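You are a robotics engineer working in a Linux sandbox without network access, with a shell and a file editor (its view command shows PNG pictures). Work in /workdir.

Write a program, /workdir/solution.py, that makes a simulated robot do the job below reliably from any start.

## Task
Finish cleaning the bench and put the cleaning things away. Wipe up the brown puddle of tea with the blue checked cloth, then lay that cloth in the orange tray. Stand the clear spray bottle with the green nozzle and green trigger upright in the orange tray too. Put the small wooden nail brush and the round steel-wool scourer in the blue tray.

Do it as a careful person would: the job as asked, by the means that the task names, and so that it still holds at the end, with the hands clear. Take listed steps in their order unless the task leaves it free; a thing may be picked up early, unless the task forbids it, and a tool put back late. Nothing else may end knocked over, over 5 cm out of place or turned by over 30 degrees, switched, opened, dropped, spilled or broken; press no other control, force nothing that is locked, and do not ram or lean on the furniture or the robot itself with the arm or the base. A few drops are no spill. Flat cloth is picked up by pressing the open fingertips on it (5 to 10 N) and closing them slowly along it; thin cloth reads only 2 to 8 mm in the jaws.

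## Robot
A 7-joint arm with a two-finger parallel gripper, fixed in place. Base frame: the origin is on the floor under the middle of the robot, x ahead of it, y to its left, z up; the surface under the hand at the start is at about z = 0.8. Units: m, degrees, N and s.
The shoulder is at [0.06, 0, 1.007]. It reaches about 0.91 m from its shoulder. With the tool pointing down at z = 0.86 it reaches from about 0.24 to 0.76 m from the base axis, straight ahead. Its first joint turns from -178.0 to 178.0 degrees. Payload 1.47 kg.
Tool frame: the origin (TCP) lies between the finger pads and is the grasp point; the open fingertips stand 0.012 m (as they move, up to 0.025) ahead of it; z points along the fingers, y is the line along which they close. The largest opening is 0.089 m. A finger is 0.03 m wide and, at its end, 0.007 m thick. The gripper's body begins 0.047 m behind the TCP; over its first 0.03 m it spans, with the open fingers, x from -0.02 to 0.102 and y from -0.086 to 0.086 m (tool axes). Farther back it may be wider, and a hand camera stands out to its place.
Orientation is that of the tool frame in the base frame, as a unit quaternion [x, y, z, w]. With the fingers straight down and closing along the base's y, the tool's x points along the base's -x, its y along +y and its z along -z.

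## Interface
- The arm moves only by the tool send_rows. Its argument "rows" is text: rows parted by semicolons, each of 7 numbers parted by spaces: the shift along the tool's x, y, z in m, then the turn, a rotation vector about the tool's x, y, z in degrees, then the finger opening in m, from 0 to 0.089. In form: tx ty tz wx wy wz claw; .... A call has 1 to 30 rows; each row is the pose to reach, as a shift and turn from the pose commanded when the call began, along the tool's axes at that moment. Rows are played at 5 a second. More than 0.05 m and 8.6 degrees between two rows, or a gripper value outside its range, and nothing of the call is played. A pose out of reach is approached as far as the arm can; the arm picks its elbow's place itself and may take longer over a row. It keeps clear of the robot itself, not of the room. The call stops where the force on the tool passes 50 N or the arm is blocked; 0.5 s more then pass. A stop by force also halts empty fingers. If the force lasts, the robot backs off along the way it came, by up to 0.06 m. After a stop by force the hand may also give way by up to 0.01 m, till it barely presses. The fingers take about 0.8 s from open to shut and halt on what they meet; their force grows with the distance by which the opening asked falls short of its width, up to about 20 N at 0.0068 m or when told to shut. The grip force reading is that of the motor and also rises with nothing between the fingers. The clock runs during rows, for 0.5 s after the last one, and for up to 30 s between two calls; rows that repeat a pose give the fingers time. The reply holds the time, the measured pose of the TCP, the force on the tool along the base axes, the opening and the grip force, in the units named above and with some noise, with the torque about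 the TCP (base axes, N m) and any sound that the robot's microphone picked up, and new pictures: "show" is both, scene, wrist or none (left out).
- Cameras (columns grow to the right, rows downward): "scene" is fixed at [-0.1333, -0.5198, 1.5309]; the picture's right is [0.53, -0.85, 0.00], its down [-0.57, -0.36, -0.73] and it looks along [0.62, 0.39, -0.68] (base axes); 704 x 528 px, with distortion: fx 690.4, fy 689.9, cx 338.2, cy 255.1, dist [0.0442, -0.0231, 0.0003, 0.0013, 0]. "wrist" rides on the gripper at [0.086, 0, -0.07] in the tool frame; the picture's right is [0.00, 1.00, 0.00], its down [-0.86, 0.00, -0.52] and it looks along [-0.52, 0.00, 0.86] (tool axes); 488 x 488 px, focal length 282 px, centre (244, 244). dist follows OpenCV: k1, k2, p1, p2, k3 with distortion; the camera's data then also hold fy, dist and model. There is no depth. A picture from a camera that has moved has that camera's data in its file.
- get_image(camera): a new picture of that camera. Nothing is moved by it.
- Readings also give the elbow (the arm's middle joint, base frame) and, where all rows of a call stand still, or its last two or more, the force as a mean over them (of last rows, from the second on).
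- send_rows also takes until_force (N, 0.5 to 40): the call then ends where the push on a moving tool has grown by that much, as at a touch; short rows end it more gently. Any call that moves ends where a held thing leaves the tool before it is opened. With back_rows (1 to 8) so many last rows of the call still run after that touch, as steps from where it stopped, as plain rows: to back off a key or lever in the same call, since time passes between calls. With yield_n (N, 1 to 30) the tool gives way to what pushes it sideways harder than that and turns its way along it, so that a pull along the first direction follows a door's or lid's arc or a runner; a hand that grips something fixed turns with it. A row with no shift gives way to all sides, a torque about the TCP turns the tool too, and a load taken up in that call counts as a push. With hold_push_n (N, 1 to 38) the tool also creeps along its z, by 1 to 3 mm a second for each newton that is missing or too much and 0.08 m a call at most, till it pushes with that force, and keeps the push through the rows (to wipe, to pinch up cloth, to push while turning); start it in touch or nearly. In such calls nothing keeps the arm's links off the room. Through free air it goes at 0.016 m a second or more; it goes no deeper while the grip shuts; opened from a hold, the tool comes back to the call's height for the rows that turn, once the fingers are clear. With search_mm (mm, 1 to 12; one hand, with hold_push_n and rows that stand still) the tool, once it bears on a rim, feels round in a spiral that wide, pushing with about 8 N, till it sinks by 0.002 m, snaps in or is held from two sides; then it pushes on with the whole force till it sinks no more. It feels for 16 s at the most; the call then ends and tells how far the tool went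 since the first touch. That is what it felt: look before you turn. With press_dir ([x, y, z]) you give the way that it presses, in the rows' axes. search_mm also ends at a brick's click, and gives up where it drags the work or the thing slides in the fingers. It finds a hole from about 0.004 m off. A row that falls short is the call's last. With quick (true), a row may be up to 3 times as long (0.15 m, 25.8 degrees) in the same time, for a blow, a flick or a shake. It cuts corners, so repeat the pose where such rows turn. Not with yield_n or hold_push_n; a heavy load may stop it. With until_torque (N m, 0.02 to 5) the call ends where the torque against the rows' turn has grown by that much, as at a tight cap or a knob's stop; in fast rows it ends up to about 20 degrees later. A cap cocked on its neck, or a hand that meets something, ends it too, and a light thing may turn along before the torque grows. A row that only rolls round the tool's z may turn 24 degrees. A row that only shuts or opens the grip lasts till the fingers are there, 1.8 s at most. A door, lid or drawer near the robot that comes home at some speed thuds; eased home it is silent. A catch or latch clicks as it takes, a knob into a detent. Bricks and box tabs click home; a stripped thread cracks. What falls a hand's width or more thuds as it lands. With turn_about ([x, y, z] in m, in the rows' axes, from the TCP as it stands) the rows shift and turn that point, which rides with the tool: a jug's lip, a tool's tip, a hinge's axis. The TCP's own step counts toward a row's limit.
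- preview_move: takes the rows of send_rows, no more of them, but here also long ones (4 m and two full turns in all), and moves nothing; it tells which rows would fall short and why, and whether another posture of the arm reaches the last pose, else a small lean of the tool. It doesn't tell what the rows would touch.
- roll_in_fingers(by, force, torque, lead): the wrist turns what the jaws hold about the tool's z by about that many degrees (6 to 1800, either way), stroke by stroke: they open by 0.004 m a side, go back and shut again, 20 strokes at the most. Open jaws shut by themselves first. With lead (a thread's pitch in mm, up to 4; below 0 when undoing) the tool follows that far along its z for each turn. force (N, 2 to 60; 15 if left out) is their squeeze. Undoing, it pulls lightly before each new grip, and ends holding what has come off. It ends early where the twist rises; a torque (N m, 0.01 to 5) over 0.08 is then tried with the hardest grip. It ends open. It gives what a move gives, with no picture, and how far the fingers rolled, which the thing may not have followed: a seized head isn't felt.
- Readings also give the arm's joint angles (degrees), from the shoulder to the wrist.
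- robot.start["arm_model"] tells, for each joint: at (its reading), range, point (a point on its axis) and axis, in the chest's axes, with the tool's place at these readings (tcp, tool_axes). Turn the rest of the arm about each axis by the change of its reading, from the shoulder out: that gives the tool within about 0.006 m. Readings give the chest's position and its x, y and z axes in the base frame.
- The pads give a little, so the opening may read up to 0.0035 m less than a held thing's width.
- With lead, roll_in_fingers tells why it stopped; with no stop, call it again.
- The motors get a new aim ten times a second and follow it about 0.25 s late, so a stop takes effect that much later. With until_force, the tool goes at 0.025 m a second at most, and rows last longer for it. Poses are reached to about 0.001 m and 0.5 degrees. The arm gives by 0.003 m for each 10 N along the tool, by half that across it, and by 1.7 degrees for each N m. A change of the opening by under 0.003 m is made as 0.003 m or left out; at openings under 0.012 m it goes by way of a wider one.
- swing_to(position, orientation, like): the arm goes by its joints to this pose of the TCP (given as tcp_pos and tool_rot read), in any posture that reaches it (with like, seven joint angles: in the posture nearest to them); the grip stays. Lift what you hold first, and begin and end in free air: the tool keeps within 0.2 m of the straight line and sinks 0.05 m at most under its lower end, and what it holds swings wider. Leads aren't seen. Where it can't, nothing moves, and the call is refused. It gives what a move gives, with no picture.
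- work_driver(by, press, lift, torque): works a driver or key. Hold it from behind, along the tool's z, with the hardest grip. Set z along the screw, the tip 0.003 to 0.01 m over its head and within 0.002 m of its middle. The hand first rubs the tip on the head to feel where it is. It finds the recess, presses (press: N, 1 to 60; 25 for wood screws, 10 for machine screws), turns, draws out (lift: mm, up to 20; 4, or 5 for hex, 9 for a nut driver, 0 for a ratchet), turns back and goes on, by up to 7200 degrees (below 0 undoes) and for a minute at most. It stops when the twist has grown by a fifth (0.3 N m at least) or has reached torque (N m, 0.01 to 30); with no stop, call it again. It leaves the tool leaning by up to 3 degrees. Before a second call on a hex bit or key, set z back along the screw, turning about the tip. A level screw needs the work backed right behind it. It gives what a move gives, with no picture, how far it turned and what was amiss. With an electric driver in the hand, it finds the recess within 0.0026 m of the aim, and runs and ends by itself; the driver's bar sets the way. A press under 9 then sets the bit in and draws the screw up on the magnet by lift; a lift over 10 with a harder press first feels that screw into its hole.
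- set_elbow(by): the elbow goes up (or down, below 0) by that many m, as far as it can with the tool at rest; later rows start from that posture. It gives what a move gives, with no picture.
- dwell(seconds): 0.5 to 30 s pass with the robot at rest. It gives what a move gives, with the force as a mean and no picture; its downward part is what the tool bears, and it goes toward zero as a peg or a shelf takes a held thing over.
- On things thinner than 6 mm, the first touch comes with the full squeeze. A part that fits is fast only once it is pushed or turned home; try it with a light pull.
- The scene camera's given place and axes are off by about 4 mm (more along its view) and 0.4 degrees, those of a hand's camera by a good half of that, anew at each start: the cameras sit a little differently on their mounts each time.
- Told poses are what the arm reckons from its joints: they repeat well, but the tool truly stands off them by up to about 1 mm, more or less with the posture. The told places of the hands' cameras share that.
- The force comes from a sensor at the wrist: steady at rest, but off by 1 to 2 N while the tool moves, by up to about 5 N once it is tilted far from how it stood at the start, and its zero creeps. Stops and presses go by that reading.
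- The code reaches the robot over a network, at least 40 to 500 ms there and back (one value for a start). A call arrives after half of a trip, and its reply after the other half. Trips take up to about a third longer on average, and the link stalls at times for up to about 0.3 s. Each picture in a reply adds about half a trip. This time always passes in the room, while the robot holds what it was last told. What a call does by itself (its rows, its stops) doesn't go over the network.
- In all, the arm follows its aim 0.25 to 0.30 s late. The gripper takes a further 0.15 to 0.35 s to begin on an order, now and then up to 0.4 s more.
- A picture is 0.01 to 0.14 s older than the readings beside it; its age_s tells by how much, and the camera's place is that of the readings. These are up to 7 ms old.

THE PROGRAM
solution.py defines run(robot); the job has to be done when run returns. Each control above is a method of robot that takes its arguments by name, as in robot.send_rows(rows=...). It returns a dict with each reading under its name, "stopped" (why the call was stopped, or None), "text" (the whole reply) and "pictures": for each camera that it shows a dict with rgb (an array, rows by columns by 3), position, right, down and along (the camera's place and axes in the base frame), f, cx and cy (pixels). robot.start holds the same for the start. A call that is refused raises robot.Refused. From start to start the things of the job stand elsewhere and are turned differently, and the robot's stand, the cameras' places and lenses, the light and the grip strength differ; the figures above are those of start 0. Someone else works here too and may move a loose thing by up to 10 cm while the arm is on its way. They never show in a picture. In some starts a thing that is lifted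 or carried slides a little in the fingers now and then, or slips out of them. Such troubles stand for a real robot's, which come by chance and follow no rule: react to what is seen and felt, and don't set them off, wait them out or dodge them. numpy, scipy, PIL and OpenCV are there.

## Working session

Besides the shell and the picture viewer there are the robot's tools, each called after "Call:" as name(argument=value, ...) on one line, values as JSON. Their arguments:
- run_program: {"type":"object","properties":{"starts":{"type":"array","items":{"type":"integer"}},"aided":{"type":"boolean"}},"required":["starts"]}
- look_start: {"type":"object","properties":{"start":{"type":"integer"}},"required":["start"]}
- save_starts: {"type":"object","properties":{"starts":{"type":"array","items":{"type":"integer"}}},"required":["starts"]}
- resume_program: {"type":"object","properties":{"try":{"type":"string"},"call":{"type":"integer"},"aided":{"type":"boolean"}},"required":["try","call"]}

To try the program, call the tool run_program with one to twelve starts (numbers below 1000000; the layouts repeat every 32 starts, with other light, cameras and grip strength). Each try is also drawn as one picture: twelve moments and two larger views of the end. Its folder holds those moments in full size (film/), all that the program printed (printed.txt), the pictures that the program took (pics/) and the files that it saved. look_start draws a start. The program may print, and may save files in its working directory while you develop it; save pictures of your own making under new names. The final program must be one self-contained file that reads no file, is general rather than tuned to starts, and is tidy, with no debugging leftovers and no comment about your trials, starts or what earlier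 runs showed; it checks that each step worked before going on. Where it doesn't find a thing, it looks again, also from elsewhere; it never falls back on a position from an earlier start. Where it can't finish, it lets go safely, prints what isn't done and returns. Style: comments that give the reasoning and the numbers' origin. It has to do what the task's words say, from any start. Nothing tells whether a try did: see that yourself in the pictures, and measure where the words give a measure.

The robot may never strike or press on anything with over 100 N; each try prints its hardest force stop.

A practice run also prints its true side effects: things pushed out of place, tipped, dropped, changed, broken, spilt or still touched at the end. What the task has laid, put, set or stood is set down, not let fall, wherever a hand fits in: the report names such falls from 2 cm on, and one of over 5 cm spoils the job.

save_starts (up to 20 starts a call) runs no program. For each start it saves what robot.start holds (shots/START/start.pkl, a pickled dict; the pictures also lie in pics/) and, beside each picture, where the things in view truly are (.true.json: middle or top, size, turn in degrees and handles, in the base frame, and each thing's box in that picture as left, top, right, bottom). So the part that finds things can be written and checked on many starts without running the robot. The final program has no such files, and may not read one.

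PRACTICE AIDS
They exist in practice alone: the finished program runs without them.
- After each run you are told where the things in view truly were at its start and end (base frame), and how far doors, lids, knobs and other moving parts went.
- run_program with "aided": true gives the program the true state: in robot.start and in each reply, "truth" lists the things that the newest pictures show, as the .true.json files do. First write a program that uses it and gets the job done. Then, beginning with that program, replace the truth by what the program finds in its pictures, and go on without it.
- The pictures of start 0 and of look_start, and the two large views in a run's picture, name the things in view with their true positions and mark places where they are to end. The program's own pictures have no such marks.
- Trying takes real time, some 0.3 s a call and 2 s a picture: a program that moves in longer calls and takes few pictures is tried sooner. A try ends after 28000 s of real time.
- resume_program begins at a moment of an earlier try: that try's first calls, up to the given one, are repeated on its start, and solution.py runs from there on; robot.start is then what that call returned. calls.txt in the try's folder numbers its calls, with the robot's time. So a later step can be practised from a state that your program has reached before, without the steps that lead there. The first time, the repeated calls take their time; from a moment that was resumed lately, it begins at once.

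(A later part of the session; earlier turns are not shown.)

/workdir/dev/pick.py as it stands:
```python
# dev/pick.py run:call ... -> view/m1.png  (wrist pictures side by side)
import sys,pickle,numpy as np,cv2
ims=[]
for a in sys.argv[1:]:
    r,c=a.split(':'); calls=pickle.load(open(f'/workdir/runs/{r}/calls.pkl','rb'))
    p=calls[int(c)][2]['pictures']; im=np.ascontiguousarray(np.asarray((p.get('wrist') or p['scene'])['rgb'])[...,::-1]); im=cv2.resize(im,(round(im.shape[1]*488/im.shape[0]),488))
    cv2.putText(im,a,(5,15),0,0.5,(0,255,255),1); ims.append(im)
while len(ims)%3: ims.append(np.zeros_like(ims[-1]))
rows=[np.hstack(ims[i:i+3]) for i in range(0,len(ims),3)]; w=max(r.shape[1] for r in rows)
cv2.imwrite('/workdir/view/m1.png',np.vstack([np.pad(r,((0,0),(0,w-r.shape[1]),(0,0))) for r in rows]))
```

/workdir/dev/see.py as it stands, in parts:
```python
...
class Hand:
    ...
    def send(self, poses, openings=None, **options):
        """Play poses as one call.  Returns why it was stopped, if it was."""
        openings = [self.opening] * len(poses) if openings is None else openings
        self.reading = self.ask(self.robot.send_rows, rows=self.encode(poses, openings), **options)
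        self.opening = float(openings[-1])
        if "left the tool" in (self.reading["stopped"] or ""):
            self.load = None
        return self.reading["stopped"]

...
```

Call:
run_program(starts=[160,161,162,164,165,166,169,170])

```text
start 160: the program ran to its end; ended at 518 s after 228 calls; force stops 0; side effects: none; picture: runs/029_start160/film.png
truly, at the start (base frame, m): checked cloth middle [0.367, -0.279, 0.803], its own corners [[0.434, -0.341, 0.805], [0.437, -0.337, 0.806], [0.419, -0.339, 0.809], [0.418, -0.334, 0.808]], 26% lying open; tray top [0.411, 0.139, 0.804], turned -100.0 degrees; green-topped spray bottle middle [0.35, -0.46, 0.907], turned -90.0 degrees; nail brush middle [0.515, -0.171, 0.817], turned -177.0 degrees; tray top [0.76, -0.04, 0.804], turned -90.0 degrees; steel scourer middle [0.653, -0.413, 0.817], turned 26.0 degrees; checked cloth middle [0.411, 0.084, 0.807], its own corners [[0.466, 0.011, 0.809], [0.47, 0.015, 0.81], [0.452, 0.015, 0.813], [0.451, 0.021, 0.813]], 27% lying open; plastic tray middle [0.411, 0.139, 0.826], turned -100.0 degrees; green trigger middle [0.35, -0.405, 1.028], turned to -0.0 degrees (shut 0.0, open 30.0); spray head middle [0.771, 0.022, 0.945], turned -97.0 degrees; blue nozzle middle [0.778, 0.073, 1.068], turned to 0.0 degrees (shut 0.0, open 90.0); spray head middle [0.35, -0.458, 0.941], turned -90.0 degrees; blue trigger middle [0.778, 0.074, 1.032], turned to -0.0 degrees (shut 0.0, open 30.0)
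truly, at the end (base frame, m): checked cloth middle [0.364, 0.195, 0.817], its own corners [[0.386, 0.251, 0.806], [0.382, 0.25, 0.805], [0.359, 0.261, 0.821], [0.362, 0.257, 0.823]], 11% lying open; tray top [0.411, 0.139, 0.804], turned -100.0 degrees; green-topped spray bottle middle [0.459, 0.191, 0.911], turned 11.0 degrees; nail brush middle [0.794, -0.091, 0.821], turned -131.0 degrees; tray top [0.76, -0.04, 0.804], turned -90.0 degrees; steel scourer middle [0.727, -0.069, 0.821], turned 72.0 degrees; spray head middle [0.771, 0.022, 0.945], turned -97.0 degrees; blue nozzle middle [0.778, 0.073, 1.068], turned to 0.0 degrees (shut 0.0, open 90.0); blue trigger middle [0.778, 0.074, 1.032], turned to -0.0 degrees (shut 0.0, open 30.0); spray head middle [0.457, 0.191, 0.945], turned 11.0 degrees; blue-topped spray bottle middle [0.771, 0.019, 0.911], turned -97.0 degrees; green nozzle middle [0.406, 0.18, 1.068], turned to 0.0 degrees (shut 0.0, open 90.0); kitchen cleaner trigger middle [0.817, -0.336, 1.025], turned to -0.0 degrees (shut 0.0, open 20.0); green trigger middle [0.405, 0.18, 1.032], turned to -0.0 degrees (shut 0.0, open 30.0); soap dispenser pump middle [0.91, -0.25, 0.958], slid to -0.0 (shut 0.0, open 0.013); plastic tray middle [0.76, -0.04, 0.826], turned -90.0 degrees
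truly, parts that move: green trigger turns from 0 (shut) to 30 (open) degrees: -0 at the start, -0 to -0 on the way, -0 at the end; blue nozzle turns from 0 (shut) to 90 (open) degrees: 0 at the start, 0 to 0 on the way, 0 at the end; blue trigger turns from 0 (shut) to 30 (open) degrees: -0 at the start, -0 to -0 on the way, -0 at the end; green nozzle turns from 0 (shut) to 90 (open) degrees: 0 at the start, 0 to 0 on the way, 0 at the end; kitchen cleaner trigger turns from 0 (shut) to 20 (open) degrees: -0 at the start, -0 to -0 on the way, -0 at the end; soap dispenser pump slides from 0 (shut) to 13 (open) mm: -0 at the start, -0 to -0 on the way, -0 at the end
While trying to put the nail brush in the blue tray: the fingers met something on their way round the brush
All done.

start 161: the program ran to its end; ended at 469 s after 226 calls; force stops 0; side effects: none; picture: runs/029_start161/film.png
truly, at the start (base frame, m): checked cloth middle [0.367, -0.229, 0.803], its own corners [[0.434, -0.291, 0.805], [0.437, -0.287, 0.806], [0.419, -0.289, 0.809], [0.418, -0.284, 0.808]], 26% lying open; tray top [0.408, 0.213, 0.804], turned 106.0 degrees; green-topped spray bottle middle [0.35, -0.41, 0.907], turned -90.0 degrees; nail brush middle [0.552, -0.447, 0.817], turned -177.0 degrees; tray top [0.76, 0.01, 0.804], turned -90.0 degrees; steel scourer middle [0.526, -0.184, 0.817], turned 95.0 degrees; green nozzle middle [0.35, -0.356, 1.064], turned to 0.0 degrees (shut 0.0, open 90.0); green trigger middle [0.35, -0.355, 1.028], turned to -0.0 degrees (shut 0.0, open 30.0); spray head middle [0.35, -0.408, 0.941], turned -90.0 degrees; plastic tray middle [0.408, 0.213, 0.826], turned 106.0 degrees; sponge middle [0.69, -0.21, 0.816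]; spray head middle [0.771, 0.072, 0.945], turned -97.0 degrees; checked cloth middle [0.383, 0.262, 0.807], its own corners [[0.302, 0.303, 0.81], [0.3, 0.298, 0.81], [0.317, 0.305, 0.813], [0.319, 0.301, 0.813]], 27% lying open
truly, at the end (base frame, m): checked cloth middle [0.473, 0.18, 0.822], its own corners [[0.452, 0.252, 0.817], [0.449, 0.249, 0.818], [0.457, 0.253, 0.822], [0.459, 0.247, 0.825]], 12% lying open; tray top [0.408, 0.213, 0.804], turned 106.0 degrees; green-topped spray bottle middle [0.39, 0.146, 0.911], turned -8.0 degrees; nail brush middle [0.799, -0.036, 0.821], turned -118.0 degrees; tray top [0.76, 0.01, 0.804], turned -90.0 degrees; steel scourer middle [0.725, -0.026, 0.821], turned 149.0 degrees; spray head middle [0.771, 0.072, 0.945], turned -97.0 degrees; blue nozzle middle [0.778, 0.123, 1.068], turned to 0.0 degrees (shut 0.0, open 90.0); blue trigger middle [0.778, 0.124, 1.032], turned to -0.0 degrees (shut 0.0, open 30.0); spray head middle [0.388, 0.146, 0.945], turned -8.0 degrees; blue-topped spray bottle middle [0.771, 0.069, 0.911], turned -97.0 degrees; kitchen cleaner trigger middle [0.817, -0.286, 1.025], turned to -0.0 degrees (shut 0.0, open 20.0); green nozzle middle [0.337, 0.154, 1.068], turned to 0.0 degrees (shut 0.0, open 90.0); green trigger middle [0.336, 0.154, 1.032], turned to -0.0 degrees (shut 0.0, open 30.0); soap dispenser pump middle [0.91, -0.2, 0.958], slid to -0.0 (shut 0.0, open 0.013); plastic tray middle [0.76, 0.01, 0.826], turned -90.0 degrees
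truly, parts that move: green nozzle turns from 0 (shut) to 90 (open) degrees: 0 at the start, 0 to 0 on the way, 0 at the end; green trigger turns from 0 (shut) to 30 (open) degrees: -0 at the start, -0 to -0 on the way, -0 at the end; blue nozzle turns from 0 (shut) to 90 (open) degrees: 0 at the start, 0 to 0 on the way, 0 at the end; blue trigger turns from 0 (shut) to 30 (open) degrees: -0 at the start, -0 to -0 on the way, -0 at the end; right double base unit door turns from 0 (shut) to 108 (open) degrees: 0 at the start, 0 to 0 on the way, 0 at the end; left double base unit door turns from 0 (shut) to 108 (open) degrees: 0 at the start, 0 to 0 on the way, 0 at the end; kitchen cleaner trigger turns from 0 (shut) to 20 (open) degrees: -0 at the start, -0 to -0 on the way, -0 at the end; soap dispenser pump slides from 0 (shut) to 13 (open) mm: -0 at the start, -0 to -0 on the way, -0 at the end
While trying to put the nail brush in the blue tray: the brush is no longer where it was
All done.

start 162: the program ran to its end; ended at 424 s after 204 calls; force stops 0; side effects: none; picture: runs/029_start162/film.png
truly, at the start (base frame, m): checked cloth middle [0.367, -0.229, 0.803], its own corners [[0.434, -0.291, 0.805], [0.437, -0.287, 0.806], [0.419, -0.289, 0.809], [0.418, -0.284, 0.808]], 26% lying open; tray top [0.43, 0.198, 0.804], turned -86.0 degrees; green-topped spray bottle middle [0.35, -0.41, 0.907], turned -90.0 degrees; nail brush middle [0.661, -0.409, 0.817], turned -143.0 degrees; tray top [0.76, 0.01, 0.804], turned -90.0 degrees; steel scourer middle [0.549, -0.206, 0.817], turned 152.0 degrees; green nozzle middle [0.35, -0.356, 1.064], turned to 0.0 degrees (shut 0.0, open 90.0); green trigger middle [0.35, -0.355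, 1.028], turned to -0.0 degrees (shut 0.0, open 30.0); spray head middle [0.35, -0.408, 0.941], turned -90.0 degrees; checked cloth middle [0.444, 0.145, 0.807], its own corners [[0.514, 0.087, 0.809], [0.517, 0.091, 0.81], [0.499, 0.088, 0.813], [0.498, 0.093, 0.813]], 26% lying open; spray head middle [0.771, 0.072, 0.945], turned -97.0 degrees; plastic tray middle [0.43, 0.198, 0.826], turned -86.0 degrees; blue nozzle middle [0.778, 0.123, 1.068], turned to 0.0 degrees (shut 0.0, open 90.0); blue trigger middle [0.778, 0.124, 1.032], turned to -0.0 degrees (shut 0.0, open 30.0); sponge middle [0.69, -0.21, 0.816]
truly, at the end (base frame, m): checked cloth middle [0.382, 0.241, 0.82], its own corners [[0.395, 0.163, 0.814], [0.398, 0.166, 0.813], [0.391, 0.166, 0.831], [0.389, 0.171, 0.832]], 13% lying open; tray top [0.43, 0.198, 0.804], turned -86.0 degrees; green-topped spray bottle middle [0.479, 0.251, 0.911], turned 25.0 degrees; nail brush middle [0.802, -0.039, 0.821], turned -126.0 degrees; tray top [0.76, 0.01, 0.804], turned -90.0 degrees; steel scourer middle [0.728, -0.026, 0.821], turned -155.0 degrees; spray head middle [0.771, 0.072, 0.945], turned -97.0 degrees; blue nozzle middle [0.778, 0.123, 1.068], turned to 0.0 degrees (shut 0.0, open 90.0); blue trigger middle [0.778, 0.124, 1.032], turned to -0.0 degrees (shut 0.0, open 30.0); green nozzle middle [0.43, 0.229, 1.068], turned to 0.0 degrees (shut 0.0, open 90.0); spray head middle [0.477, 0.25, 0.945], turned 25.0 degrees; blue-topped spray bottle middle [0.771, 0.069, 0.911], turned -97.0 degrees; kitchen cleaner trigger middle [0.817, -0.286, 1.025], turned to -0.0 degrees (shut 0.0, open 20.0); green trigger middle [0.429, 0.228, 1.032], turned to -0.0 degrees (shut 0.0, open 30.0); soap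 dispenser pump middle [0.91, -0.2, 0.958], slid to -0.0 (shut 0.0, open 0.013); plastic tray middle [0.76, 0.01, 0.826], turned -90.0 degrees
truly, parts that move: green nozzle turns from 0 (shut) to 90 (open) degrees: 0 at the start, 0 to 0 on the way, 0 at the end; green trigger turns from 0 (shut) to 30 (open) degrees: -0 at the start, -0 to -0 on the way, -0 at the end; blue nozzle turns from 0 (shut) to 90 (open) degrees: 0 at the start, 0 to 0 on the way, 0 at the end; blue trigger turns from 0 (shut) to 30 (open) degrees: -0 at the start, -0 to -0 on the way, -0 at the end; kitchen cleaner trigger turns from 0 (shut) to 20 (open) degrees: -0 at the start, -0 to -0 on the way, -0 at the end; soap dispenser pump slides from 0 (shut) to 13 (open) mm: -0 at the start, -0 to -0 on the way, -0 at the end
All done.

start 164: the program ran to its end; ended at 432 s after 205 calls; force stops 0; side effects: none; picture: runs/029_start164/film.png
truly, at the start (base frame, m): checked cloth middle [0.317, -0.229, 0.803], its own corners [[0.384, -0.291, 0.805], [0.387, -0.287, 0.806], [0.369, -0.289, 0.809], [0.368, -0.284, 0.808]], 26% lying open; tray top [0.404, 0.203, 0.804], turned 101.0 degrees; green-topped spray bottle middle [0.3, -0.41, 0.907], turned -90.0 degrees; nail brush middle [0.477, -0.42, 0.817], turned 163.0 degrees; tray top [0.71, 0.01, 0.804], turned -90.0 degrees; steel scourer middle [0.629, -0.404, 0.817], turned 36.0 degrees; sponge middle [0.64, -0.21, 0.816]; spray head middle [0.721, 0.072, 0.945], turned -97.0 degrees; green trigger middle [0.3, -0.355, 1.028], turned to -0.0 degrees (shut 0.0, open 30.0); green nozzle middle [0.3, -0.356, 1.064], turned to 0.0 degrees (shut 0.0, open 90.0); blue-topped spray bottle middle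 [0.721, 0.069, 0.911], turned -97.0 degrees; plastic tray middle [0.71, 0.01, 0.826], turned -90.0 degrees; kitchen cleaner trigger middle [0.767, -0.286, 1.025], turned to -0.0 degrees (shut 0.0, open 20.0); spray head middle [0.3, -0.408, 0.941], turned -90.0 degrees; plastic tray middle [0.404, 0.203, 0.826], turned 101.0 degrees; soap dispenser pump middle [0.86, -0.2, 0.958], slid to -0.0 (shut 0.0, open 0.013)
truly, at the end (base frame, m): checked cloth middle [0.464, 0.164, 0.82], its own corners [[0.453, 0.232, 0.815], [0.446, 0.231, 0.815], [0.442, 0.236, 0.828], [0.444, 0.232, 0.829]], 13% lying open; green-topped spray bottle middle [0.375, 0.144, 0.911], turned -13.0 degrees; nail brush middle [0.753, -0.032, 0.821], turned -116.0 degrees; tray top [0.71, 0.01, 0.804], turned -90.0 degrees; steel scourer middle [0.676, -0.035, 0.821], turned -20.0 degrees; spray head middle [0.721, 0.072, 0.945], turned -97.0 degrees; blue nozzle middle [0.728, 0.123, 1.068], turned to 0.0 degrees (shut 0.0, open 90.0); blue trigger middle [0.728, 0.124, 1.032], turned to -0.0 degrees (shut 0.0, open 30.0); spray head middle [0.372, 0.144, 0.945], turned -13.0 degrees; green nozzle middle [0.322, 0.156, 1.068], turned to 0.0 degrees (shut 0.0, open 90.0); kitchen cleaner trigger middle [0.767, -0.286, 1.025], turned to -0.0 degrees (shut 0.0, open 20.0); blue-topped spray bottle middle [0.721, 0.069, 0.911], turned -97.0 degrees; green trigger middle [0.322, 0.156, 1.032], turned to -0.0 degrees (shut 0.0, open 30.0); soap dispenser pump middle [0.86, -0.2, 0.958], slid to -0.0 (shut 0.0, open 0.013); plastic tray middle [0.71, 0.01, 0.826], turned -90.0 degrees; sponge middle [0.64, -0.21, 0.816]
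truly, parts that move: green trigger turns from 0 (shut) to 30 (open) degrees: -0 at the start, -0 to -0 on the way, -0 at the end; green nozzle turns from 0 (shut) to 90 (open) degrees: 0 at the start, 0 to 0 on the way, 0 at the end; kitchen cleaner trigger turns from 0 (shut) to 20 (open) degrees: -0 at the start, -0 to -0 on the way, -0 at the end; soap dispenser pump slides from 0 (shut) to 13 (open) mm: -0 at the start, -0 to -0 on the way, -0 at the end; blue nozzle turns from 0 (shut) to 90 (open) degrees: 0 at the start, 0 to 0 on the way, 0 at the end; blue trigger turns from 0 (shut) to 30 (open) degrees: -0 at the start, -0 to -0 on the way, -0 at the end; right double base unit door turns from 0 (shut) to 108 (open) degrees: 0 at the start, 0 to 0 on the way, 0 at the end; left double base unit door turns from 0 (shut) to 108 (open) degrees: 0 at the start, 0 to 0 on the way, 0 at the end
All done.

start 165: the program ran to its end; ended at 413 s after 202 calls; force stops 0; side effects: none; picture: runs/029_start165/film.png
truly, at the start (base frame, m): checked cloth middle [0.317, -0.229, 0.803], its own corners [[0.384, -0.291, 0.805], [0.387, -0.287, 0.806], [0.369, -0.289, 0.809], [0.368, -0.284, 0.808]], 26% lying open; tray top [0.297, 0.238, 0.804], turned 89.0 degrees; green-topped spray bottle middle [0.3, -0.41, 0.907], turned -90.0 degrees; nail brush middle [0.458, -0.219, 0.817], turned -141.0 degrees; steel scourer middle [0.583, -0.384, 0.817], turned -92.0 degrees; green nozzle middle [0.3, -0.356, 1.064], turned to 0.0 degrees (shut 0.0, open 90.0); green trigger middle [0.3, -0.355, 1.028], turned to -0.0 degrees (shut 0.0, open 30.0); spray head middle [0.3, -0.408, 0.941], turned -90.0 degrees
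truly, at the end (base frame, m): checked cloth middle [0.348, 0.193, 0.821], its own corners [[0.346, 0.271, 0.815], [0.343, 0.269, 0.815], [0.351, 0.268, 0.832], [0.352, 0.262, 0.832]], 12% lying open; tray top [0.297, 0.238, 0.804], turned 89.0 degrees; green-topped spray bottle middle [0.254, 0.195, 0.911], turned 21.0 degrees; nail brush middle [0.752, -0.034, 0.821], turned -119.0 degrees; tray top [0.71, 0.01, 0.804], turned -90.0 degrees; steel scourer middle [0.679, -0.024, 0.821], turned -58.0 degrees; spray head middle [0.721, 0.072, 0.945], turned -97.0 degrees; blue nozzle middle [0.728, 0.123, 1.068], turned to 0.0 degrees (shut 0.0, open 90.0); blue trigger middle [0.728, 0.124, 1.032], turned to -0.0 degrees (shut 0.0, open 30.0); blue-topped spray bottle middle [0.721, 0.07, 0.911], turned -97.0 degrees; kitchen cleaner trigger middle [0.767, -0.286, 1.025], turned to -0.0 degrees (shut 0.0, open 20.0); soap dispenser pump middle [0.86, -0.2, 0.958], slid to -0.0 (shut 0.0, open 0.013); plastic tray middle [0.71, 0.01, 0.826], turned -90.0 degrees; spray head middle [0.252, 0.194, 0.945], turned 21.0 degrees; measuring jug middle [0.675, 0.25, 0.872], turned 110.0 degrees; sponge middle [0.64, -0.21, 0.816]
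truly, parts that move: green nozzle turns from 0 (shut) to 90 (open) degrees: 0 at the start, 0 to 0 on the way, 0 at the end; green trigger turns from 0 (shut) to 30 (open) degrees: -0 at the start, -0 to -0 on the way, -0 at the end; blue nozzle turns from 0 (shut) to 90 (open) degrees: 0 at the start, 0 to 0 on the way, 0 at the end; blue trigger turns from 0 (shut) to 30 (open) degrees: -0 at the start, -0 to -0 on the way, -0 at the end; kitchen cleaner trigger turns from 0 (shut) to 20 (open) degrees: -0 at the start, -0 to -0 on the way, -0 at the end; soap dispenser pump slides from 0 (shut) to 13 (open) mm: -0 at the start, -0 to -0 on the way, -0 at the end
All done.

start 166: the program ran to its end; ended at 450 s after 205 calls; force stops 0; side effects: none; picture: runs/029_start166/film.png
truly, at the start (base frame, m): checked cloth middle [0.417, -0.229, 0.803], its own corners [[0.484, -0.291, 0.805], [0.487, -0.287, 0.806], [0.469, -0.289, 0.809], [0.468, -0.284, 0.808]], 26% lying open; tray top [0.384, 0.201, 0.804], turned -97.0 degrees; green-topped spray bottle middle [0.4, -0.41, 0.907], turned -90.0 degrees; nail brush middle [0.587, -0.176, 0.817], turned -41.0 degrees; steel scourer middle [0.702, -0.414, 0.817], turned -15.0 degrees; green nozzle middle [0.4, -0.356, 1.064], turned to 0.0 degrees (shut 0.0, open 90.0); green trigger middle [0.4, -0.356, 1.028], turned to -0.0 degrees (shut 0.0, open 30.0); spray head middle [0.4, -0.408, 0.941], turned -90.0 degrees
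truly, at the end (base frame, m): checked cloth middle [0.428, 0.246, 0.819], its own corners [[0.423, 0.196, 0.807], [0.425, 0.2, 0.807], [0.418, 0.195, 0.814], [0.427, 0.194, 0.809]], 12% lying open; tray top [0.384, 0.201, 0.804], turned -97.0 degrees; green-topped spray bottle middle [0.356, 0.278, 0.911], turned 14.0 degrees; nail brush middle [0.838, -0.045, 0.821], turned 35.0 degrees; tray top [0.81, 0.01, 0.804], turned -90.0 degrees; steel scourer middle [0.783, -0.012, 0.821], turned 10.0 degrees; spray head middle [0.821, 0.072, 0.945], turned -97.0 degrees; blue nozzle middle [0.828, 0.123, 1.068], turned to 0.0 degrees (shut 0.0, open 90.0); blue trigger middle [0.828, 0.124, 1.032], turned to -0.0 degrees (shut 0.0, open 30.0); blue-topped spray bottle middle [0.821, 0.069, 0.911], turned -97.0 degrees; kitchen cleaner trigger middle [0.867, -0.286, 1.025], turned to -0.0 degrees (shut 0.0, open 20.0); plastic tray middle [0.81, 0.01, 0.826], turned -90.0 degrees; soap dispenser pump middle [0.96, -0.2, 0.958], slid to -0.0 (shut 0.0, open 0.013); measuring jug middle [0.775, 0.25, 0.872], turned 110.0 degrees
truly, parts that move: green nozzle turns from 0 (shut) to 90 (open) degrees: 0 at the start, 0 to 0 on the way, 0 at the end; green trigger turns from 0 (shut) to 30 (open) degrees: -0 at the start, -0 to -0 on the way, -0 at the end; blue nozzle turns from 0 (shut) to 90 (open) degrees: 0 at the start, 0 to 0 on the way, 0 at the end; blue trigger turns from 0 (shut) to 30 (open) degrees: -0 at the start, -0 to -0 on the way, -0 at the end; kitchen cleaner trigger turns from 0 (shut) to 20 (open) degrees: -0 at the start, -0 to -0 on the way, -0 at the end; soap dispenser pump slides from 0 (shut) to 13 (open) mm: -0 at the start, -0 to -0 on the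 way, -0 at the end
All done.

start 169: the program ran to its end; ended at 817 s after 409 calls; force stops 0; side effects: nail brush tipped; picture: runs/029_start169/film.png
truly, at the start (base frame, m): checked cloth middle [0.367, -0.279, 0.803], its own corners [[0.434, -0.341, 0.805], [0.437, -0.337, 0.806], [0.419, -0.339, 0.809], [0.418, -0.334, 0.808]], 26% lying open; tray top [0.346, 0.165, 0.804], turned 42.0 degrees; green-topped spray bottle middle [0.35, -0.46, 0.907], turned -90.0 degrees; nail brush middle [0.517, -0.3, 0.817], turned -84.0 degrees; tray top [0.76, -0.04, 0.804], turned -90.0 degrees; steel scourer middle [0.709, -0.435, 0.817], turned -7.0 degrees; green nozzle middle [0.35, -0.406, 1.064], turned to 0.0 degrees (shut 0.0, open 90.0); green trigger middle [0.35, -0.405, 1.028], turned to -0.0 degrees (shut 0.0, open 30.0); spray head middle [0.35, -0.458, 0.941], turned -90.0 degrees; spray head middle [0.771, 0.022, 0.945], turned -97.0 degrees; sponge middle [0.69, -0.26, 0.816]; blue nozzle middle [0.778, 0.073, 1.068], turned to 0.0 degrees (shut 0.0, open 90.0); plastic tray middle [0.346, 0.165, 0.826], turned 42.0 degrees
truly, at the end (base frame, m): checked cloth middle [0.347, 0.091, 0.819], its own corners [[0.299, 0.054, 0.806], [0.302, 0.054, 0.805], [0.313, 0.035, 0.817], [0.316, 0.038, 0.819]], 13% lying open; tray top [0.346, 0.165, 0.804], turned 42.0 degrees; green-topped spray bottle middle [0.279, 0.152, 0.911], turned 18.0 degrees; nail brush middle [0.707, -0.011, 0.821], turned -100.0 degrees; tray top [0.76, -0.04, 0.804], turned -90.0 degrees; steel scourer middle [0.749, -0.075, 0.821], turned 62.0 degrees; spray head middle [0.771, 0.022, 0.945], turned -97.0 degrees; blue nozzle middle [0.777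, 0.073, 1.068], turned to 0.0 degrees (shut 0.0, open 90.0); blue trigger middle [0.777, 0.074, 1.032], turned to -0.0 degrees (shut 0.0, open 30.0); blue-topped spray bottle middle [0.771, 0.019, 0.911], turned -97.0 degrees; kitchen cleaner trigger middle [0.817, -0.336, 1.025], turned to -0.0 degrees (shut 0.0, open 20.0); soap dispenser pump middle [0.91, -0.25, 0.958], slid to -0.0 (shut 0.0, open 0.013); plastic tray middle [0.76, -0.04, 0.826], turned -90.0 degrees; measuring jug middle [0.725, 0.2, 0.872], turned 110.0 degrees
truly, parts that move: green nozzle turns from 0 (shut) to 90 (open) degrees: 0 at the start, 0 to 0 on the way, 0 at the end; green trigger turns from 0 (shut) to 30 (open) degrees: -0 at the start, -0 to -0 on the way, -0 at the end; blue nozzle turns from 0 (shut) to 90 (open) degrees: 0 at the start, 0 to 0 on the way, 0 at the end; blue trigger turns from 0 (shut) to 30 (open) degrees: -0 at the start, -0 to -0 on the way, -0 at the end; right double base unit door turns from 0 (shut) to 108 (open) degrees: 0 at the start, 0 to 0 on the way, 0 at the end; left double base unit door turns from 0 (shut) to 108 (open) degrees: 0 at the start, 0 to 0 on the way, 0 at the end; kitchen cleaner trigger turns from 0 (shut) to 20 (open) degrees: -0 at the start, -0 to -0 on the way, -0 at the end; soap dispenser pump slides from 0 (shut) to 13 (open) mm: -0 at the start, -0 to -0 on the way, -0 at the end
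While trying to put the nail brush in the blue tray: the brush is no longer where it was
While trying to put the nail brush in the blue tray: stopped in row 23: the held thing left the tool; the commanded pose is now the measured one
While trying to put the nail brush in the blue tray: stopped in row 5: the held thing left the tool; the commanded pose is now the measured one
While trying to put the nail brush in the blue tray: the brush is no longer where it was
While trying to put the nail brush in the blue tray: the brush is no longer where it was
While trying to put the nail brush in the blue tray: stopped in row 4: the held thing left the tool; the commanded pose is now the measured one
All done.

start 170: the program ran to its end; ended at 417 s after 205 calls; force stops 0; side effects: none; picture: runs/029_start170/film.png
truly, at the start (base frame, m): checked cloth middle [0.367, -0.229, 0.803], its own corners [[0.434, -0.291, 0.805], [0.437, -0.287, 0.806], [0.419, -0.289, 0.809], [0.418, -0.284, 0.808]], 26% lying open; tray top [0.396, 0.258, 0.804], turned -73.0 degrees; green-topped spray bottle middle [0.35, -0.41, 0.907], turned -90.0 degrees; nail brush middle [0.441, -0.552, 0.817], turned 58.0 degrees; tray top [0.76, 0.01, 0.804], turned -90.0 degrees; steel scourer middle [0.571, -0.113, 0.817], turned 99.0 degrees; green trigger middle [0.35, -0.355, 1.028], turned to -0.0 degrees (shut 0.0, open 30.0); green nozzle middle [0.35, -0.356, 1.064], turned to 0.0 degrees (shut 0.0, open 90.0); spray head middle [0.35, -0.408, 0.941], turned -90.0 degrees; sponge middle [0.69, -0.21, 0.816]; spray head middle [0.771, 0.072, 0.945], turned -97.0 degrees; checked cloth middle [0.422, 0.21, 0.807], its own corners [[0.504, 0.17, 0.809], [0.505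, 0.175, 0.81], [0.489, 0.167, 0.813], [0.486, 0.172, 0.813]], 27% lying open; blue-topped spray bottle middle [0.771, 0.069, 0.911], turned -97.0 degrees; plastic tray middle [0.76, 0.01, 0.826], turned -90.0 degrees; plastic tray middle [0.396, 0.258, 0.826], turned -73.0 degrees; kitchen cleaner trigger middle [0.817, -0.286, 1.025], turned to -0.0 degrees (shut 0.0, open 20.0)
truly, at the end (base frame, m): checked cloth middle [0.433, 0.325, 0.819], its own corners [[0.483, 0.266, 0.81], [0.489, 0.273, 0.806], [0.483, 0.267, 0.824], [0.477, 0.268, 0.826]], 13% lying open; tray top [0.396, 0.258, 0.804], turned -73.0 degrees; green-topped spray bottle middle [0.35, 0.309, 0.911], turned 37.0 degrees; nail brush middle [0.798, -0.037, 0.821], turned -128.0 degrees; tray top [0.76, 0.01, 0.804], turned -90.0 degrees; steel scourer middle [0.726, -0.024, 0.821], turned 101.0 degrees; spray head middle [0.771, 0.072, 0.945], turned -97.0 degrees; blue nozzle middle [0.778, 0.123, 1.068], turned to 0.0 degrees (shut 0.0, open 90.0); blue trigger middle [0.778, 0.124, 1.032], turned to -0.0 degrees (shut 0.0, open 30.0); blue-topped spray bottle middle [0.771, 0.069, 0.911], turned -97.0 degrees; kitchen cleaner trigger middle [0.817, -0.286, 1.025], turned to -0.0 degrees (shut 0.0, open 20.0); soap dispenser pump middle [0.91, -0.2, 0.958], slid to -0.0 (shut 0.0, open 0.013); plastic tray middle [0.76, 0.01, 0.826], turned -90.0 degrees; sponge middle [0.69, -0.21, 0.816]; measuring jug middle [0.725, 0.25, 0.872], turned 110.0 degrees
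truly, parts that move: green trigger turns from 0 (shut) to 30 (open) degrees: -0 at the start, -0 to -0 on the way, -0 at the end; green nozzle turns from 0 (shut) to 90 (open) degrees: 0 at the start, 0 to 0 on the way, 0 at the end; kitchen cleaner trigger turns from 0 (shut) to 20 (open) degrees: -0 at the start, -0 to -0 on the way, -0 at the end; blue nozzle turns from 0 (shut) to 90 (open) degrees: 0 at the start, 0 to 0 on the way, 0 at the end; blue trigger turns from 0 (shut) to 30 (open) degrees: -0 at the start, -0 to -0 on the way, -0 at the end; right double base unit door turns from 0 (shut) to 108 (open) degrees: 0 at the start, 0 to 0 on the way, 0 at the end; left double base unit door turns from 0 (shut) to 108 (open) degrees: 0 at the start, 0 to 0 on the way, 0 at the end; second drawer slides from 0 (shut) to 475 (open) mm: 0 at the start, 0 to 0 on the way, 0 at the end
All done.
```

```bash
cd /workdir; grep -E "^== |MISHAP|find brush|> share|STOP|> lower|home_in|> route" runs/029_start169/log.txt | sed -n '/put_away brush/,$p' | sed -e 's/ q \[.*\] STOP/ STOP/' -e 's/stopped in row/row/' -e 's/the force on the tool changed by as much.*/touch/' -e 's/; the commanded.*//' -e 's/send_rows//' -e 's/ [0-9.]*s$//' -e 's/hov\[.*\] cost/cost/'| cut -c1-140 | grep -v "route" | head -110
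```

```text
== put_away brush
  > find brush Thing(0.519 -0.301 y-84 s1.00)
== take brush
  > find brush Thing(0.519 -0.300 y-84 s1.00)
  > home_in brush App([  0.518  -0.296   0.831 -83.614  14.203  -0.018] cost 0.12 clear 0.054)
  > share brush 0.0
!! MISHAP put_away brush the brush is no longer where it was
== let_go 
== put_away brush
  > find brush Thing(0.587 -0.343 y-80 s1.00)
  > find brush Thing(0.588 -0.343 y-81 s1.00)
== take brush
  > find brush Thing(0.588 -0.343 y-81 s1.00)
  > home_in brush App([  0.588  -0.342   0.831 -80.634  13.259   0.786] cost 0.36 clear 0.021)
  > share brush 1.0
== set_down brush
  > share blue 0.6787055206298828
172  16 {'until_force': 2.0} t 339.9 p [0.7922, -0.0863, 0.8632] F [-0.3, -0.1, 0.5] gap 0.0348 STOP row 5: touch
  > lower  0.02175458413832354
175  25  t 348.5 p [0.7214, -0.088, 0.9363] F [-0.9, -0.2, 0.4] gap 0.0159 STOP row 23: the held thing left the tool
!! MISHAP put_away brush row 23: the held thing left the tool
== let_go 
== put_away brush
  > find brush Thing(0.721 -0.111 y-36 s0.93) FALLEN
== roll_brush 
== take brush
  > find brush Thing(0.721 -0.111 y-36 s0.91) FALLEN
  > find brush Thing(0.719 -0.112 y-35 s1.00) FALLEN
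  > home_in brush App([  0.714  -0.108   0.849 -35.179   2.427   0.   ] cost 0.73 clear 0.011)
  > share brush 0.9941588507758247
197  28  t 387.0 p [0.6649, -0.104, 0.9779] F [0.2, 0.2, -0.1] gap 0.0057 STOP row 5: the held thing left the tool
!! MISHAP put_away brush row 5: the held thing left the tool
== let_go 
== put_away brush
  > find brush Thing(0.728 -0.100 y-41 s0.98) FALLEN
  > find brush Thing(0.729 -0.099 y-41 s0.96) FALLEN
== roll_brush 
== take brush
  > find brush Thing(0.729 -0.099 y-42 s0.95) FALLEN
  > find brush Thing(0.728 -0.099 y-42 s1.00) FALLEN
  > home_in brush App([  0.729  -0.1     0.848 -41.606   0.107   0.   ] cost 0.22 clear 0.020)
  > share brush 0.5988510979546441
!! MISHAP put_away brush the brush is no longer where it was
== let_go 
== put_away brush
  > find brush Thing(0.728 -0.099 y-42 s0.93) FALLEN
== roll_brush 
== take brush
  > find brush Thing(0.728 -0.098 y-42 s0.97) FALLEN
  > find brush Thing(0.727 -0.099 y-41 s1.00) FALLEN
  > home_in brush App([  0.728  -0.1     0.848 -41.423  -0.066   0.   ] cost 0.22 clear 0.020)
  > share brush 0.43562934133741593
241  24 {'until_force': 2.0} t 468.7 p [0.5474, -0.0723, 0.8412] F [2.7, 0.4, -1.8] gap 0.0279 STOP row 17: touch
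== put_away brush
  > find brush Thing(0.549 -0.056 y-178 s0.97) FALLEN
== roll_brush 
== take brush
  > find brush Thing(0.549 -0.056 y-178 s0.98) FALLEN
  > find brush Thing(0.553 -0.055 y-178 s1.00) FALLEN
  > home_in brush App([ 0.553 -0.055  0.848  1.506  0.06   0.   ] cost 0.01 clear 0.053)
  > share brush 1.0
268  25 {'until_force': 2.0} t 533.5 p [0.5348, -0.0619, 0.841] F [-0.9, -0.9, -0.7] gap 0.0339 STOP row 18: touch
== put_away brush
  > find brush Thing(0.530 -0.148 y-3 s0.94) FALLEN
  > find brush Thing(0.528 -0.146 y-7 s0.99) FALLEN
== take brush
  > find brush Thing(0.529 -0.147 y-7 s1.00) FALLEN
  > find brush Thing(0.528 -0.146 y-6 s1.00) FALLEN
  > home_in brush App([ 0.526 -0.146  0.831 -6.176 13.136  0.385] cost 0.04 clear 0.060)
  > share brush 0.6254553265041776
!! MISHAP put_away brush the brush is no longer where it was
== let_go 
== put_away brush
  > find brush Thing(0.529 -0.147 y-9 s0.99) FALLEN
== take brush
  > find brush Thing(0.528 -0.146 y-11 s0.99) FALLEN
  > find brush Thing(0.528 -0.146 y-7 s1.00) FALLEN
  > home_in brush App([ 0.526 -0.146  0.831 -7.165 12.571  0.077] cost 0.01 clear 0.058)
  > share brush 0.6391990979512533
324  4  t 647.5 p [0.5216, -0.1451, 0.8563] F [-0.6, -0.2, 0.8] gap 0.0279 STOP row 4: the held thing left the tool
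!! MISHAP put_away brush row 4: the held thing left the tool
== let_go 
== put_away scourer
== take scourer
  > home_in scourer App([  0.706  -0.432   0.833 -34.869  30.617   3.241] cost 2.26 clear 0.008)
  > share steel 0.9995822310447693
== set_down scourer
  > share blue 0.9488225369840055
353  16 {'until_force': 2.0} t 712.8 p [0.7479, -0.0767, 0.8417] F [0.4, 0.4, 0.1] gap 0.042 STOP row 13: touch
  > lower  -0.0005300400731084176
== put_away scourer
== clean_up 
== stand_bottle 
== put_away brush
  > find brush Thing(0.528 -0.145 y-6 s0.99) FALLEN
== take brush
  > find brush Thing(0.528 -0.146 y-7 s0.97) FALLEN
  > find brush Thing(0.530 -0.145 y-9 s1.00) FALLEN
  > home_in brush App([ 0.53  -0.145  0.83  -8.577  4.24  -0.043] cost 0.01 clear 0.045)
  > share brush 0.6319572660658095
== set_down brush
  > share blue 1.0
394  16 {'until_force': 2.0} t 795.9 p [0.7072, -0.0217, 0.8487] F [1.3, 0.1, -0.1] gap 0.036 STOP row 12: touch
  > lower  0.00300598741476521
== put_away brush
  > find brush Thing(0.708 -0.011 y80 s0.95) FALLEN
== put_away scourer
```

```bash
cd /workdir; grep -n -E "^2(4[0-9]|5[0-9]|6[0-9]|7[0-9]|8[0-2]) " runs/029_start169/log.txt | grep -v swing | sed -e 's/^[0-9]*://' -e 's/the force on the tool changed by as much.*/touch/' | cut -c1-150 | sed -n '1,6p;14,34p'; grep "approaches" runs/029_start169/log.txt | sed -n '17,24p' | cut -c1-130
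```

```text
240 send_rows 21  t 464.7 p [0.5465, -0.0728, 0.8636] F [2.2, 0.1, -2.6] gap 0.0279 q [-18, 34, -14, 99, 52, 92, 125]  
241 send_rows 24 {'until_force': 2.0} t 468.7 p [0.5474, -0.0723, 0.8412] F [2.7, 0.4, -1.8] gap 0.0279 q [-18, 37, -13, 98, 53, 90, 124] STOP stopped
242 send_rows 9  t 471.4 p [0.5473, -0.0724, 0.8411] F [2.6, 0.3, -2.3] gap 0.0345 q [-19, 37, -13, 99, 53, 90, 124]  
243 send_rows 16  t 475.2 p [0.5483, -0.1177, 0.841] F [2.9, 0.4, -2.1] gap 0.0345 q [-23, 41, -14, 91, 51, 95, 123]  
244 send_rows 2  t 476.3 p [0.5487, -0.1174, 0.8712] F [2.6, 0.5, -2.0] gap 0.0345 q [-22, 38, -15, 91, 50, 97, 125]  
245 send_rows 6  t 479.0 p [0.5487, -0.1175, 0.8711] F [2.7, 0.4, -2.0] gap 0.0597 q [-23, 38, -15, 91, 50, 97, 125]  
257 image wrist
259 send_rows 11  t 506.1 p [0.5526, -0.0559, 0.9182] F [0.4, -0.4, -0.2] gap 0.0585 q [-32, 9, 27, 116, -5, 56, -5]  
260 image wrist
261 send_rows 14 {'until_force': 3.0} t 509.8 p [0.5535, -0.0554, 0.8484] F [0.6, -0.2, 0.3] gap 0.0585 q [-33, 16, 28, 120, -10, 46, -1]  
262 image wrist
263 send_rows 11  t 513.6 p [0.5536, -0.0556, 0.8488] F [0.6, -0.4, 0.1] gap 0.0339 q [-33, 16, 28, 120, -10, 46, -1]  
264 send_rows 4  t 515.1 p [0.5532, -0.0548, 0.8737] F [0.3, -0.2, -0.9] gap 0.0339 q [-34, 13, 28, 119, -8, 50, -2]  
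266 send_rows 28  t 525.2 p [0.5323, -0.0607, 0.8705] F [1.9, -0.4, -1.7] gap 0.0339 q [-26, 42, 36, 82, -29, 102, -96]  
267 send_rows 17  t 529.3 p [0.5348, -0.0613, 0.8639] F [-1.0, -0.8, -1.5] gap 0.0339 q [-18, 33, 40, 110, -66, 94, -122]  
268 send_rows 25 {'until_force': 2.0} t 533.5 p [0.5348, -0.0619, 0.841] F [-0.9, -0.9, -0.7] gap 0.0339 q [-17, 36, 38, 109, -67, 93, -120] STOP stop
269 send_rows 9  t 536.2 p [0.5346, -0.0619, 0.8408] F [-1.0, -0.9, -1.2] gap 0.0411 q [-17, 36, 38, 109, -67, 93, -120]  
270 send_rows 17  t 540.3 p [0.5413, -0.0176, 0.8412] F [-0.9, -1.1, -1.3] gap 0.0411 q [-12, 39, 38, 104, -65, 98, -119]  
271 send_rows 2  t 541.4 p [0.5407, -0.0177, 0.8706] F [-1.3, -0.8, -1.1] gap 0.0411 q [-12, 36, 39, 104, -64, 99, -121]  
272 send_rows 6  t 543.6 p [0.5407, -0.0176, 0.8705] F [-1.2, -0.7, -0.9] gap 0.0603 q [-12, 36, 39, 104, -64, 99, -121]  
274 send_rows 28  t 550.1 p [0.5417, -0.0172, 1.0357] F [2.7, -0.1, -1.2] gap 0.0603 q [-31, 33, 36, 67, -3, 114, -83]  
275 send_rows 28  t 556.4 p [0.5401, -0.0184, 1.2] F [-1.2, -0.4, 0.0] gap 0.0603 q [-51, -22, 37, 104, 19, 70, -14]  
276 send_rows 1  t 557.3 p [0.5408, -0.0171, 1.2] F [-0.9, -0.3, 0.0] gap 0.0603 q [-51, -22, 38, 104, 19, 69, -13]  
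278 send_rows 2  t 560.6 p [0.4441, -0.0716, 1.2208] F [-1.3, -0.4, 0.1] gap 0.0888 q [19, -38, -17, 118, -18, 70, 15]  
279 image wrist
281 send_rows 2  t 563.1 p [0.4446, -0.1204, 1.2204] F [-1.2, -0.8, -0.1] gap 0.0888 q [11, -36, -18, 116, -17, 69, 14]  
282 image wrist
  > approaches  App([  0.73   -0.1     0.848 -41.514   0.249   0.   ] hov[ 0.73  -0.1    0.918] cost 0.22 clear 0.020) 0.7s
  > approaches  App([  0.729  -0.1     0.848 -41.606   0.107   0.   ] hov[ 0.729 -0.099  0.918] cost 0.22 clear 0.020) 0.7s
  > approaches  App([  0.729  -0.099   0.848 -41.74    0.1     0.   ] hov[ 0.729 -0.099  0.918] cost 0.23 clear 0.020) 0.7s
  > approaches  App([  0.728  -0.1     0.848 -41.423  -0.066   0.   ] hov[ 0.728 -0.1    0.918] cost 0.22 clear 0.020) 0.7s
  > approaches  App([   0.547   -0.072    0.863 -178.253   -0.09   -57.765] hov[ 0.547 -0.073  0.864] cost 0.40 clear 0.033) 2.2s
  > approaches  App([ 0.549 -0.056  0.848  2.273  0.086  0.   ] hov[ 0.549 -0.056  0.918] cost 0.01 clear 0.053) 0.7s
  > approaches  App([ 0.553 -0.055  0.848  1.506  0.06   0.   ] hov[ 0.553 -0.055  0.918] cost 0.01 clear 0.053) 0.7s
  > approaches  App([  0.535  -0.063   0.863 172.294  -0.012  57.94 ] hov[ 0.535 -0.062  0.864] cost 0.02 clear 0.040) 2.3s
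```

```bash
cd /workdir; python dev/pick.py 029_start169:257 029_start169:260 029_start169:262 029_start169:279 029_start169:282 029_start169:322 2>&1 | tail -1; grep -E "^(31[5-9]|32[0-3]) image" runs/029_start169/log.txt
```

```text
317 image wrist
320 image wrist
322 image wrist
```

View /workdir/view/m1.png

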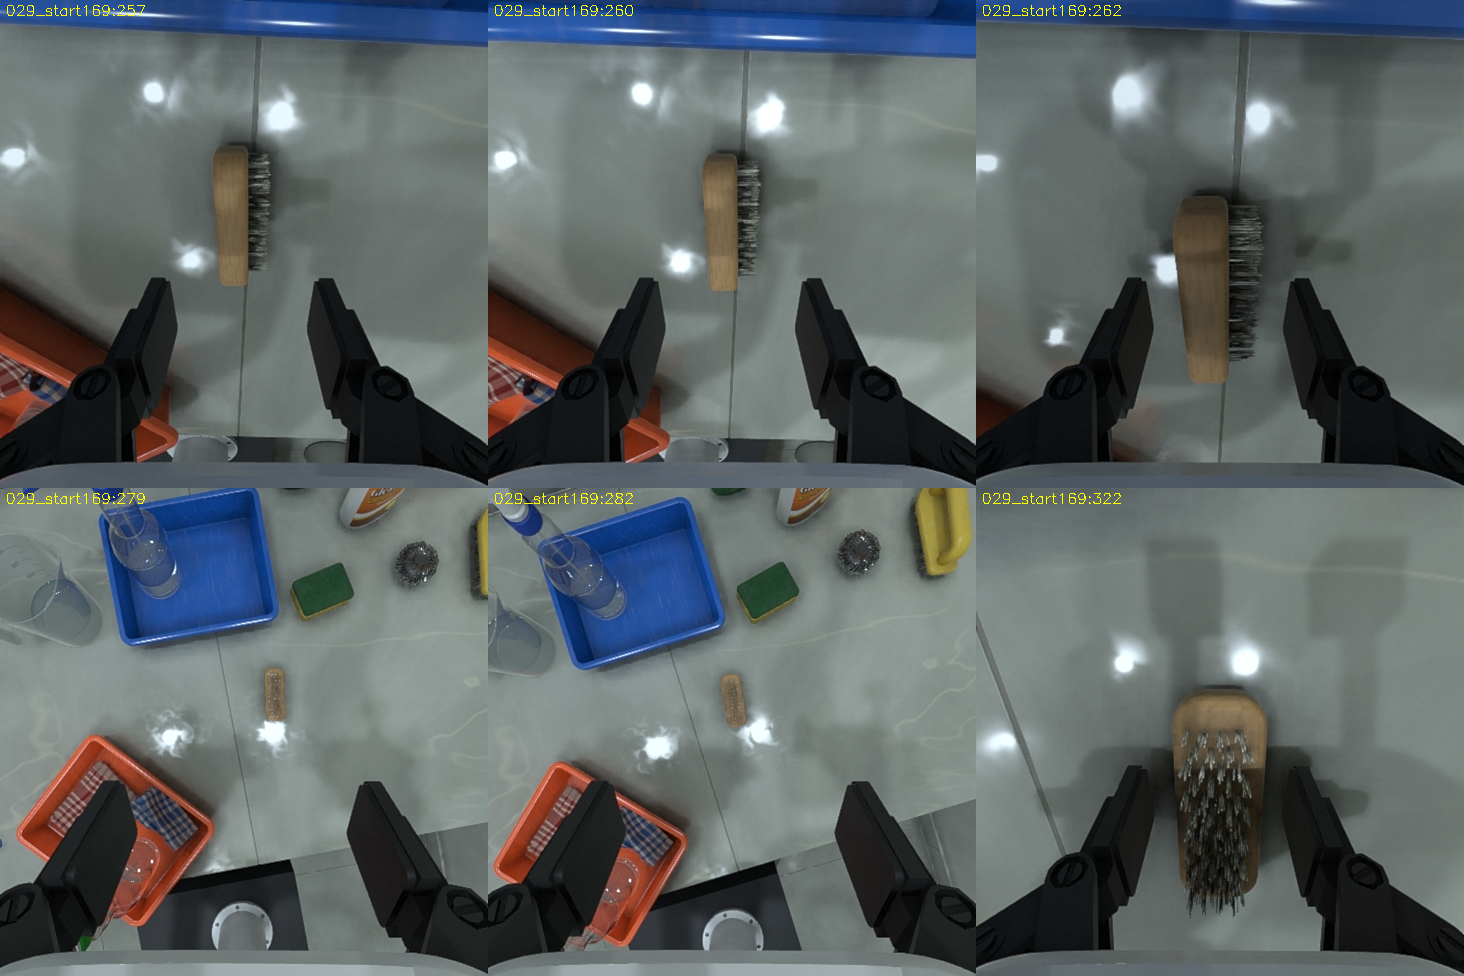

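```bash
cd /workdir; cat > /tmp/rolls.py <<'E'
import glob,re,sys
for d in sorted(glob.glob('runs/0*')):
    try: L=open(d+'/log.txt').read().split('\n')
    except: continue
    if int(d[5:8])<int(sys.argv[1]): continue
    for i,l in enumerate(L):
        if l.startswith('== roll_brush'):
            seg=[]
            for m in L[i+1:]:
                if m.startswith('== put_away') or m.startswith('== roll_brush'): break
                seg.append(m)
            j=i+1+len(seg)
            if any('MISHAP' in m for m in seg): print(d[5:],'mishap'); continue
            t=[m for m in seg if "until_force': 2.0" in m]
            if not t: continue
            a=[m for m in seg if 'approaches' in m][-1]
            nx=[m for m in L[j:j+14] if 'find brush' in m]
            g=re.search(r'p (\[.*?\]) F (\[.*?\]) gap (\S+)',t[-1])
            print(d[5:],g[1],g[3],'app',re.search(r'App\((\[.*?\])',a)[1].split()[-3:],'->',nx[0].split('Thing')[-1] if nx else None)
E
python /tmp/rolls.py 17
```

```text
019_start6 [0.5654, -0.1291, 0.8385] 0.034 app ['5.515', '-62.39', ']'] -> None
020_start6 [0.557, -0.1483, 0.8389] 0.034 app ['8.264', '6.209', '-58.681]'] -> None
021_start6 [0.5556, -0.1485, 0.8387] 0.034 app ['6.698', '6.479', '-58.536]'] -> None
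022_start9 mishap
022_start9 [0.5359, -0.2572, 0.8406] 0.0281 app ['-5.6', '58.57', ']'] -> (0.552 -0.237 y92 s0.87) FALLEN 0.1s
022_start9 [0.5297, -0.2449, 0.8383] 0.034 app ['-88.776', '-0.018', '57.835]'] -> (0.551 -0.238 y-89 s1.00) 0.1s
025_start46 [0.5776, -0.1082, 0.844] 0.0281 app ['-191.624', '2.452', '-58.086]'] -> (0.590 -0.055 y-22 s0.98) FALLEN 0.1s
025_start46 mishap
025_start46 [0.5678, -0.0513, 0.8441] 0.0281 app ['-185.649', '0.074', '-57.848]'] -> (0.578 -0.033 y175 s0.91) FALLEN 0.1s
025_start46 [0.5641, -0.0369, 0.8384] 0.0338 app ['-33.677', '0.436', '57.954]'] -> (0.570 -0.024 y-32 s1.00) 0.1s
025_start60 [0.4003, -0.1948, 0.8385] 0.034 app ['21.41', '0.327', '-58.216]'] -> (0.408 -0.208 y24 s0.92) 0.1s
027_start47 [0.4852, -0.3644, 0.8402] 0.0281 app ['0.965', '0.131', '-57.981]'] -> (0.485 -0.378 y1 s0.84) FALLEN 0.1s
027_start47 [0.4851, -0.3638, 0.8378] 0.034 app ['1.108', '0.437', '-57.886]'] -> (0.485 -0.377 y1 s1.00) 0.1s
028_start136 [0.5285, -0.0565, 0.8452] 0.0279 app ['-184.991', '1.196', '-58.012]'] -> (0.530 -0.034 y172 s0.85) FALLEN 0.1s
028_start136 [0.4932, -0.0352, 0.838] 0.0341 app ['-70.538', '0.167', '57.767]'] -> (0.506 -0.029 y-71 s1.00) 0.1s
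028_start149 [0.469, 0.3193, 0.8433] 0.0279 app ['63.897', '10.967', '-59.791]'] -> (0.500 0.325 y43 s0.91) FALLEN 0.1s
028_start149 [0.4774, 0.2918, 0.838] 0.034 app ['-125.329', '5.104', '-58.289]'] -> (0.469 0.303 y48 s1.00) 0.1s
029_start169 mishap
029_start169 mishap
029_start169 [0.5474, -0.0723, 0.8412] 0.0279 app ['-178.253', '-0.09', '-57.765]'] -> (0.549 -0.056 y-178 s0.97) FALLEN 0.1s
029_start169 [0.5348, -0.0619, 0.841] 0.0339 app ['-0.012', '57.94', ']'] -> (0.530 -0.148 y-3 s0.94) FALLEN 0.1s
```

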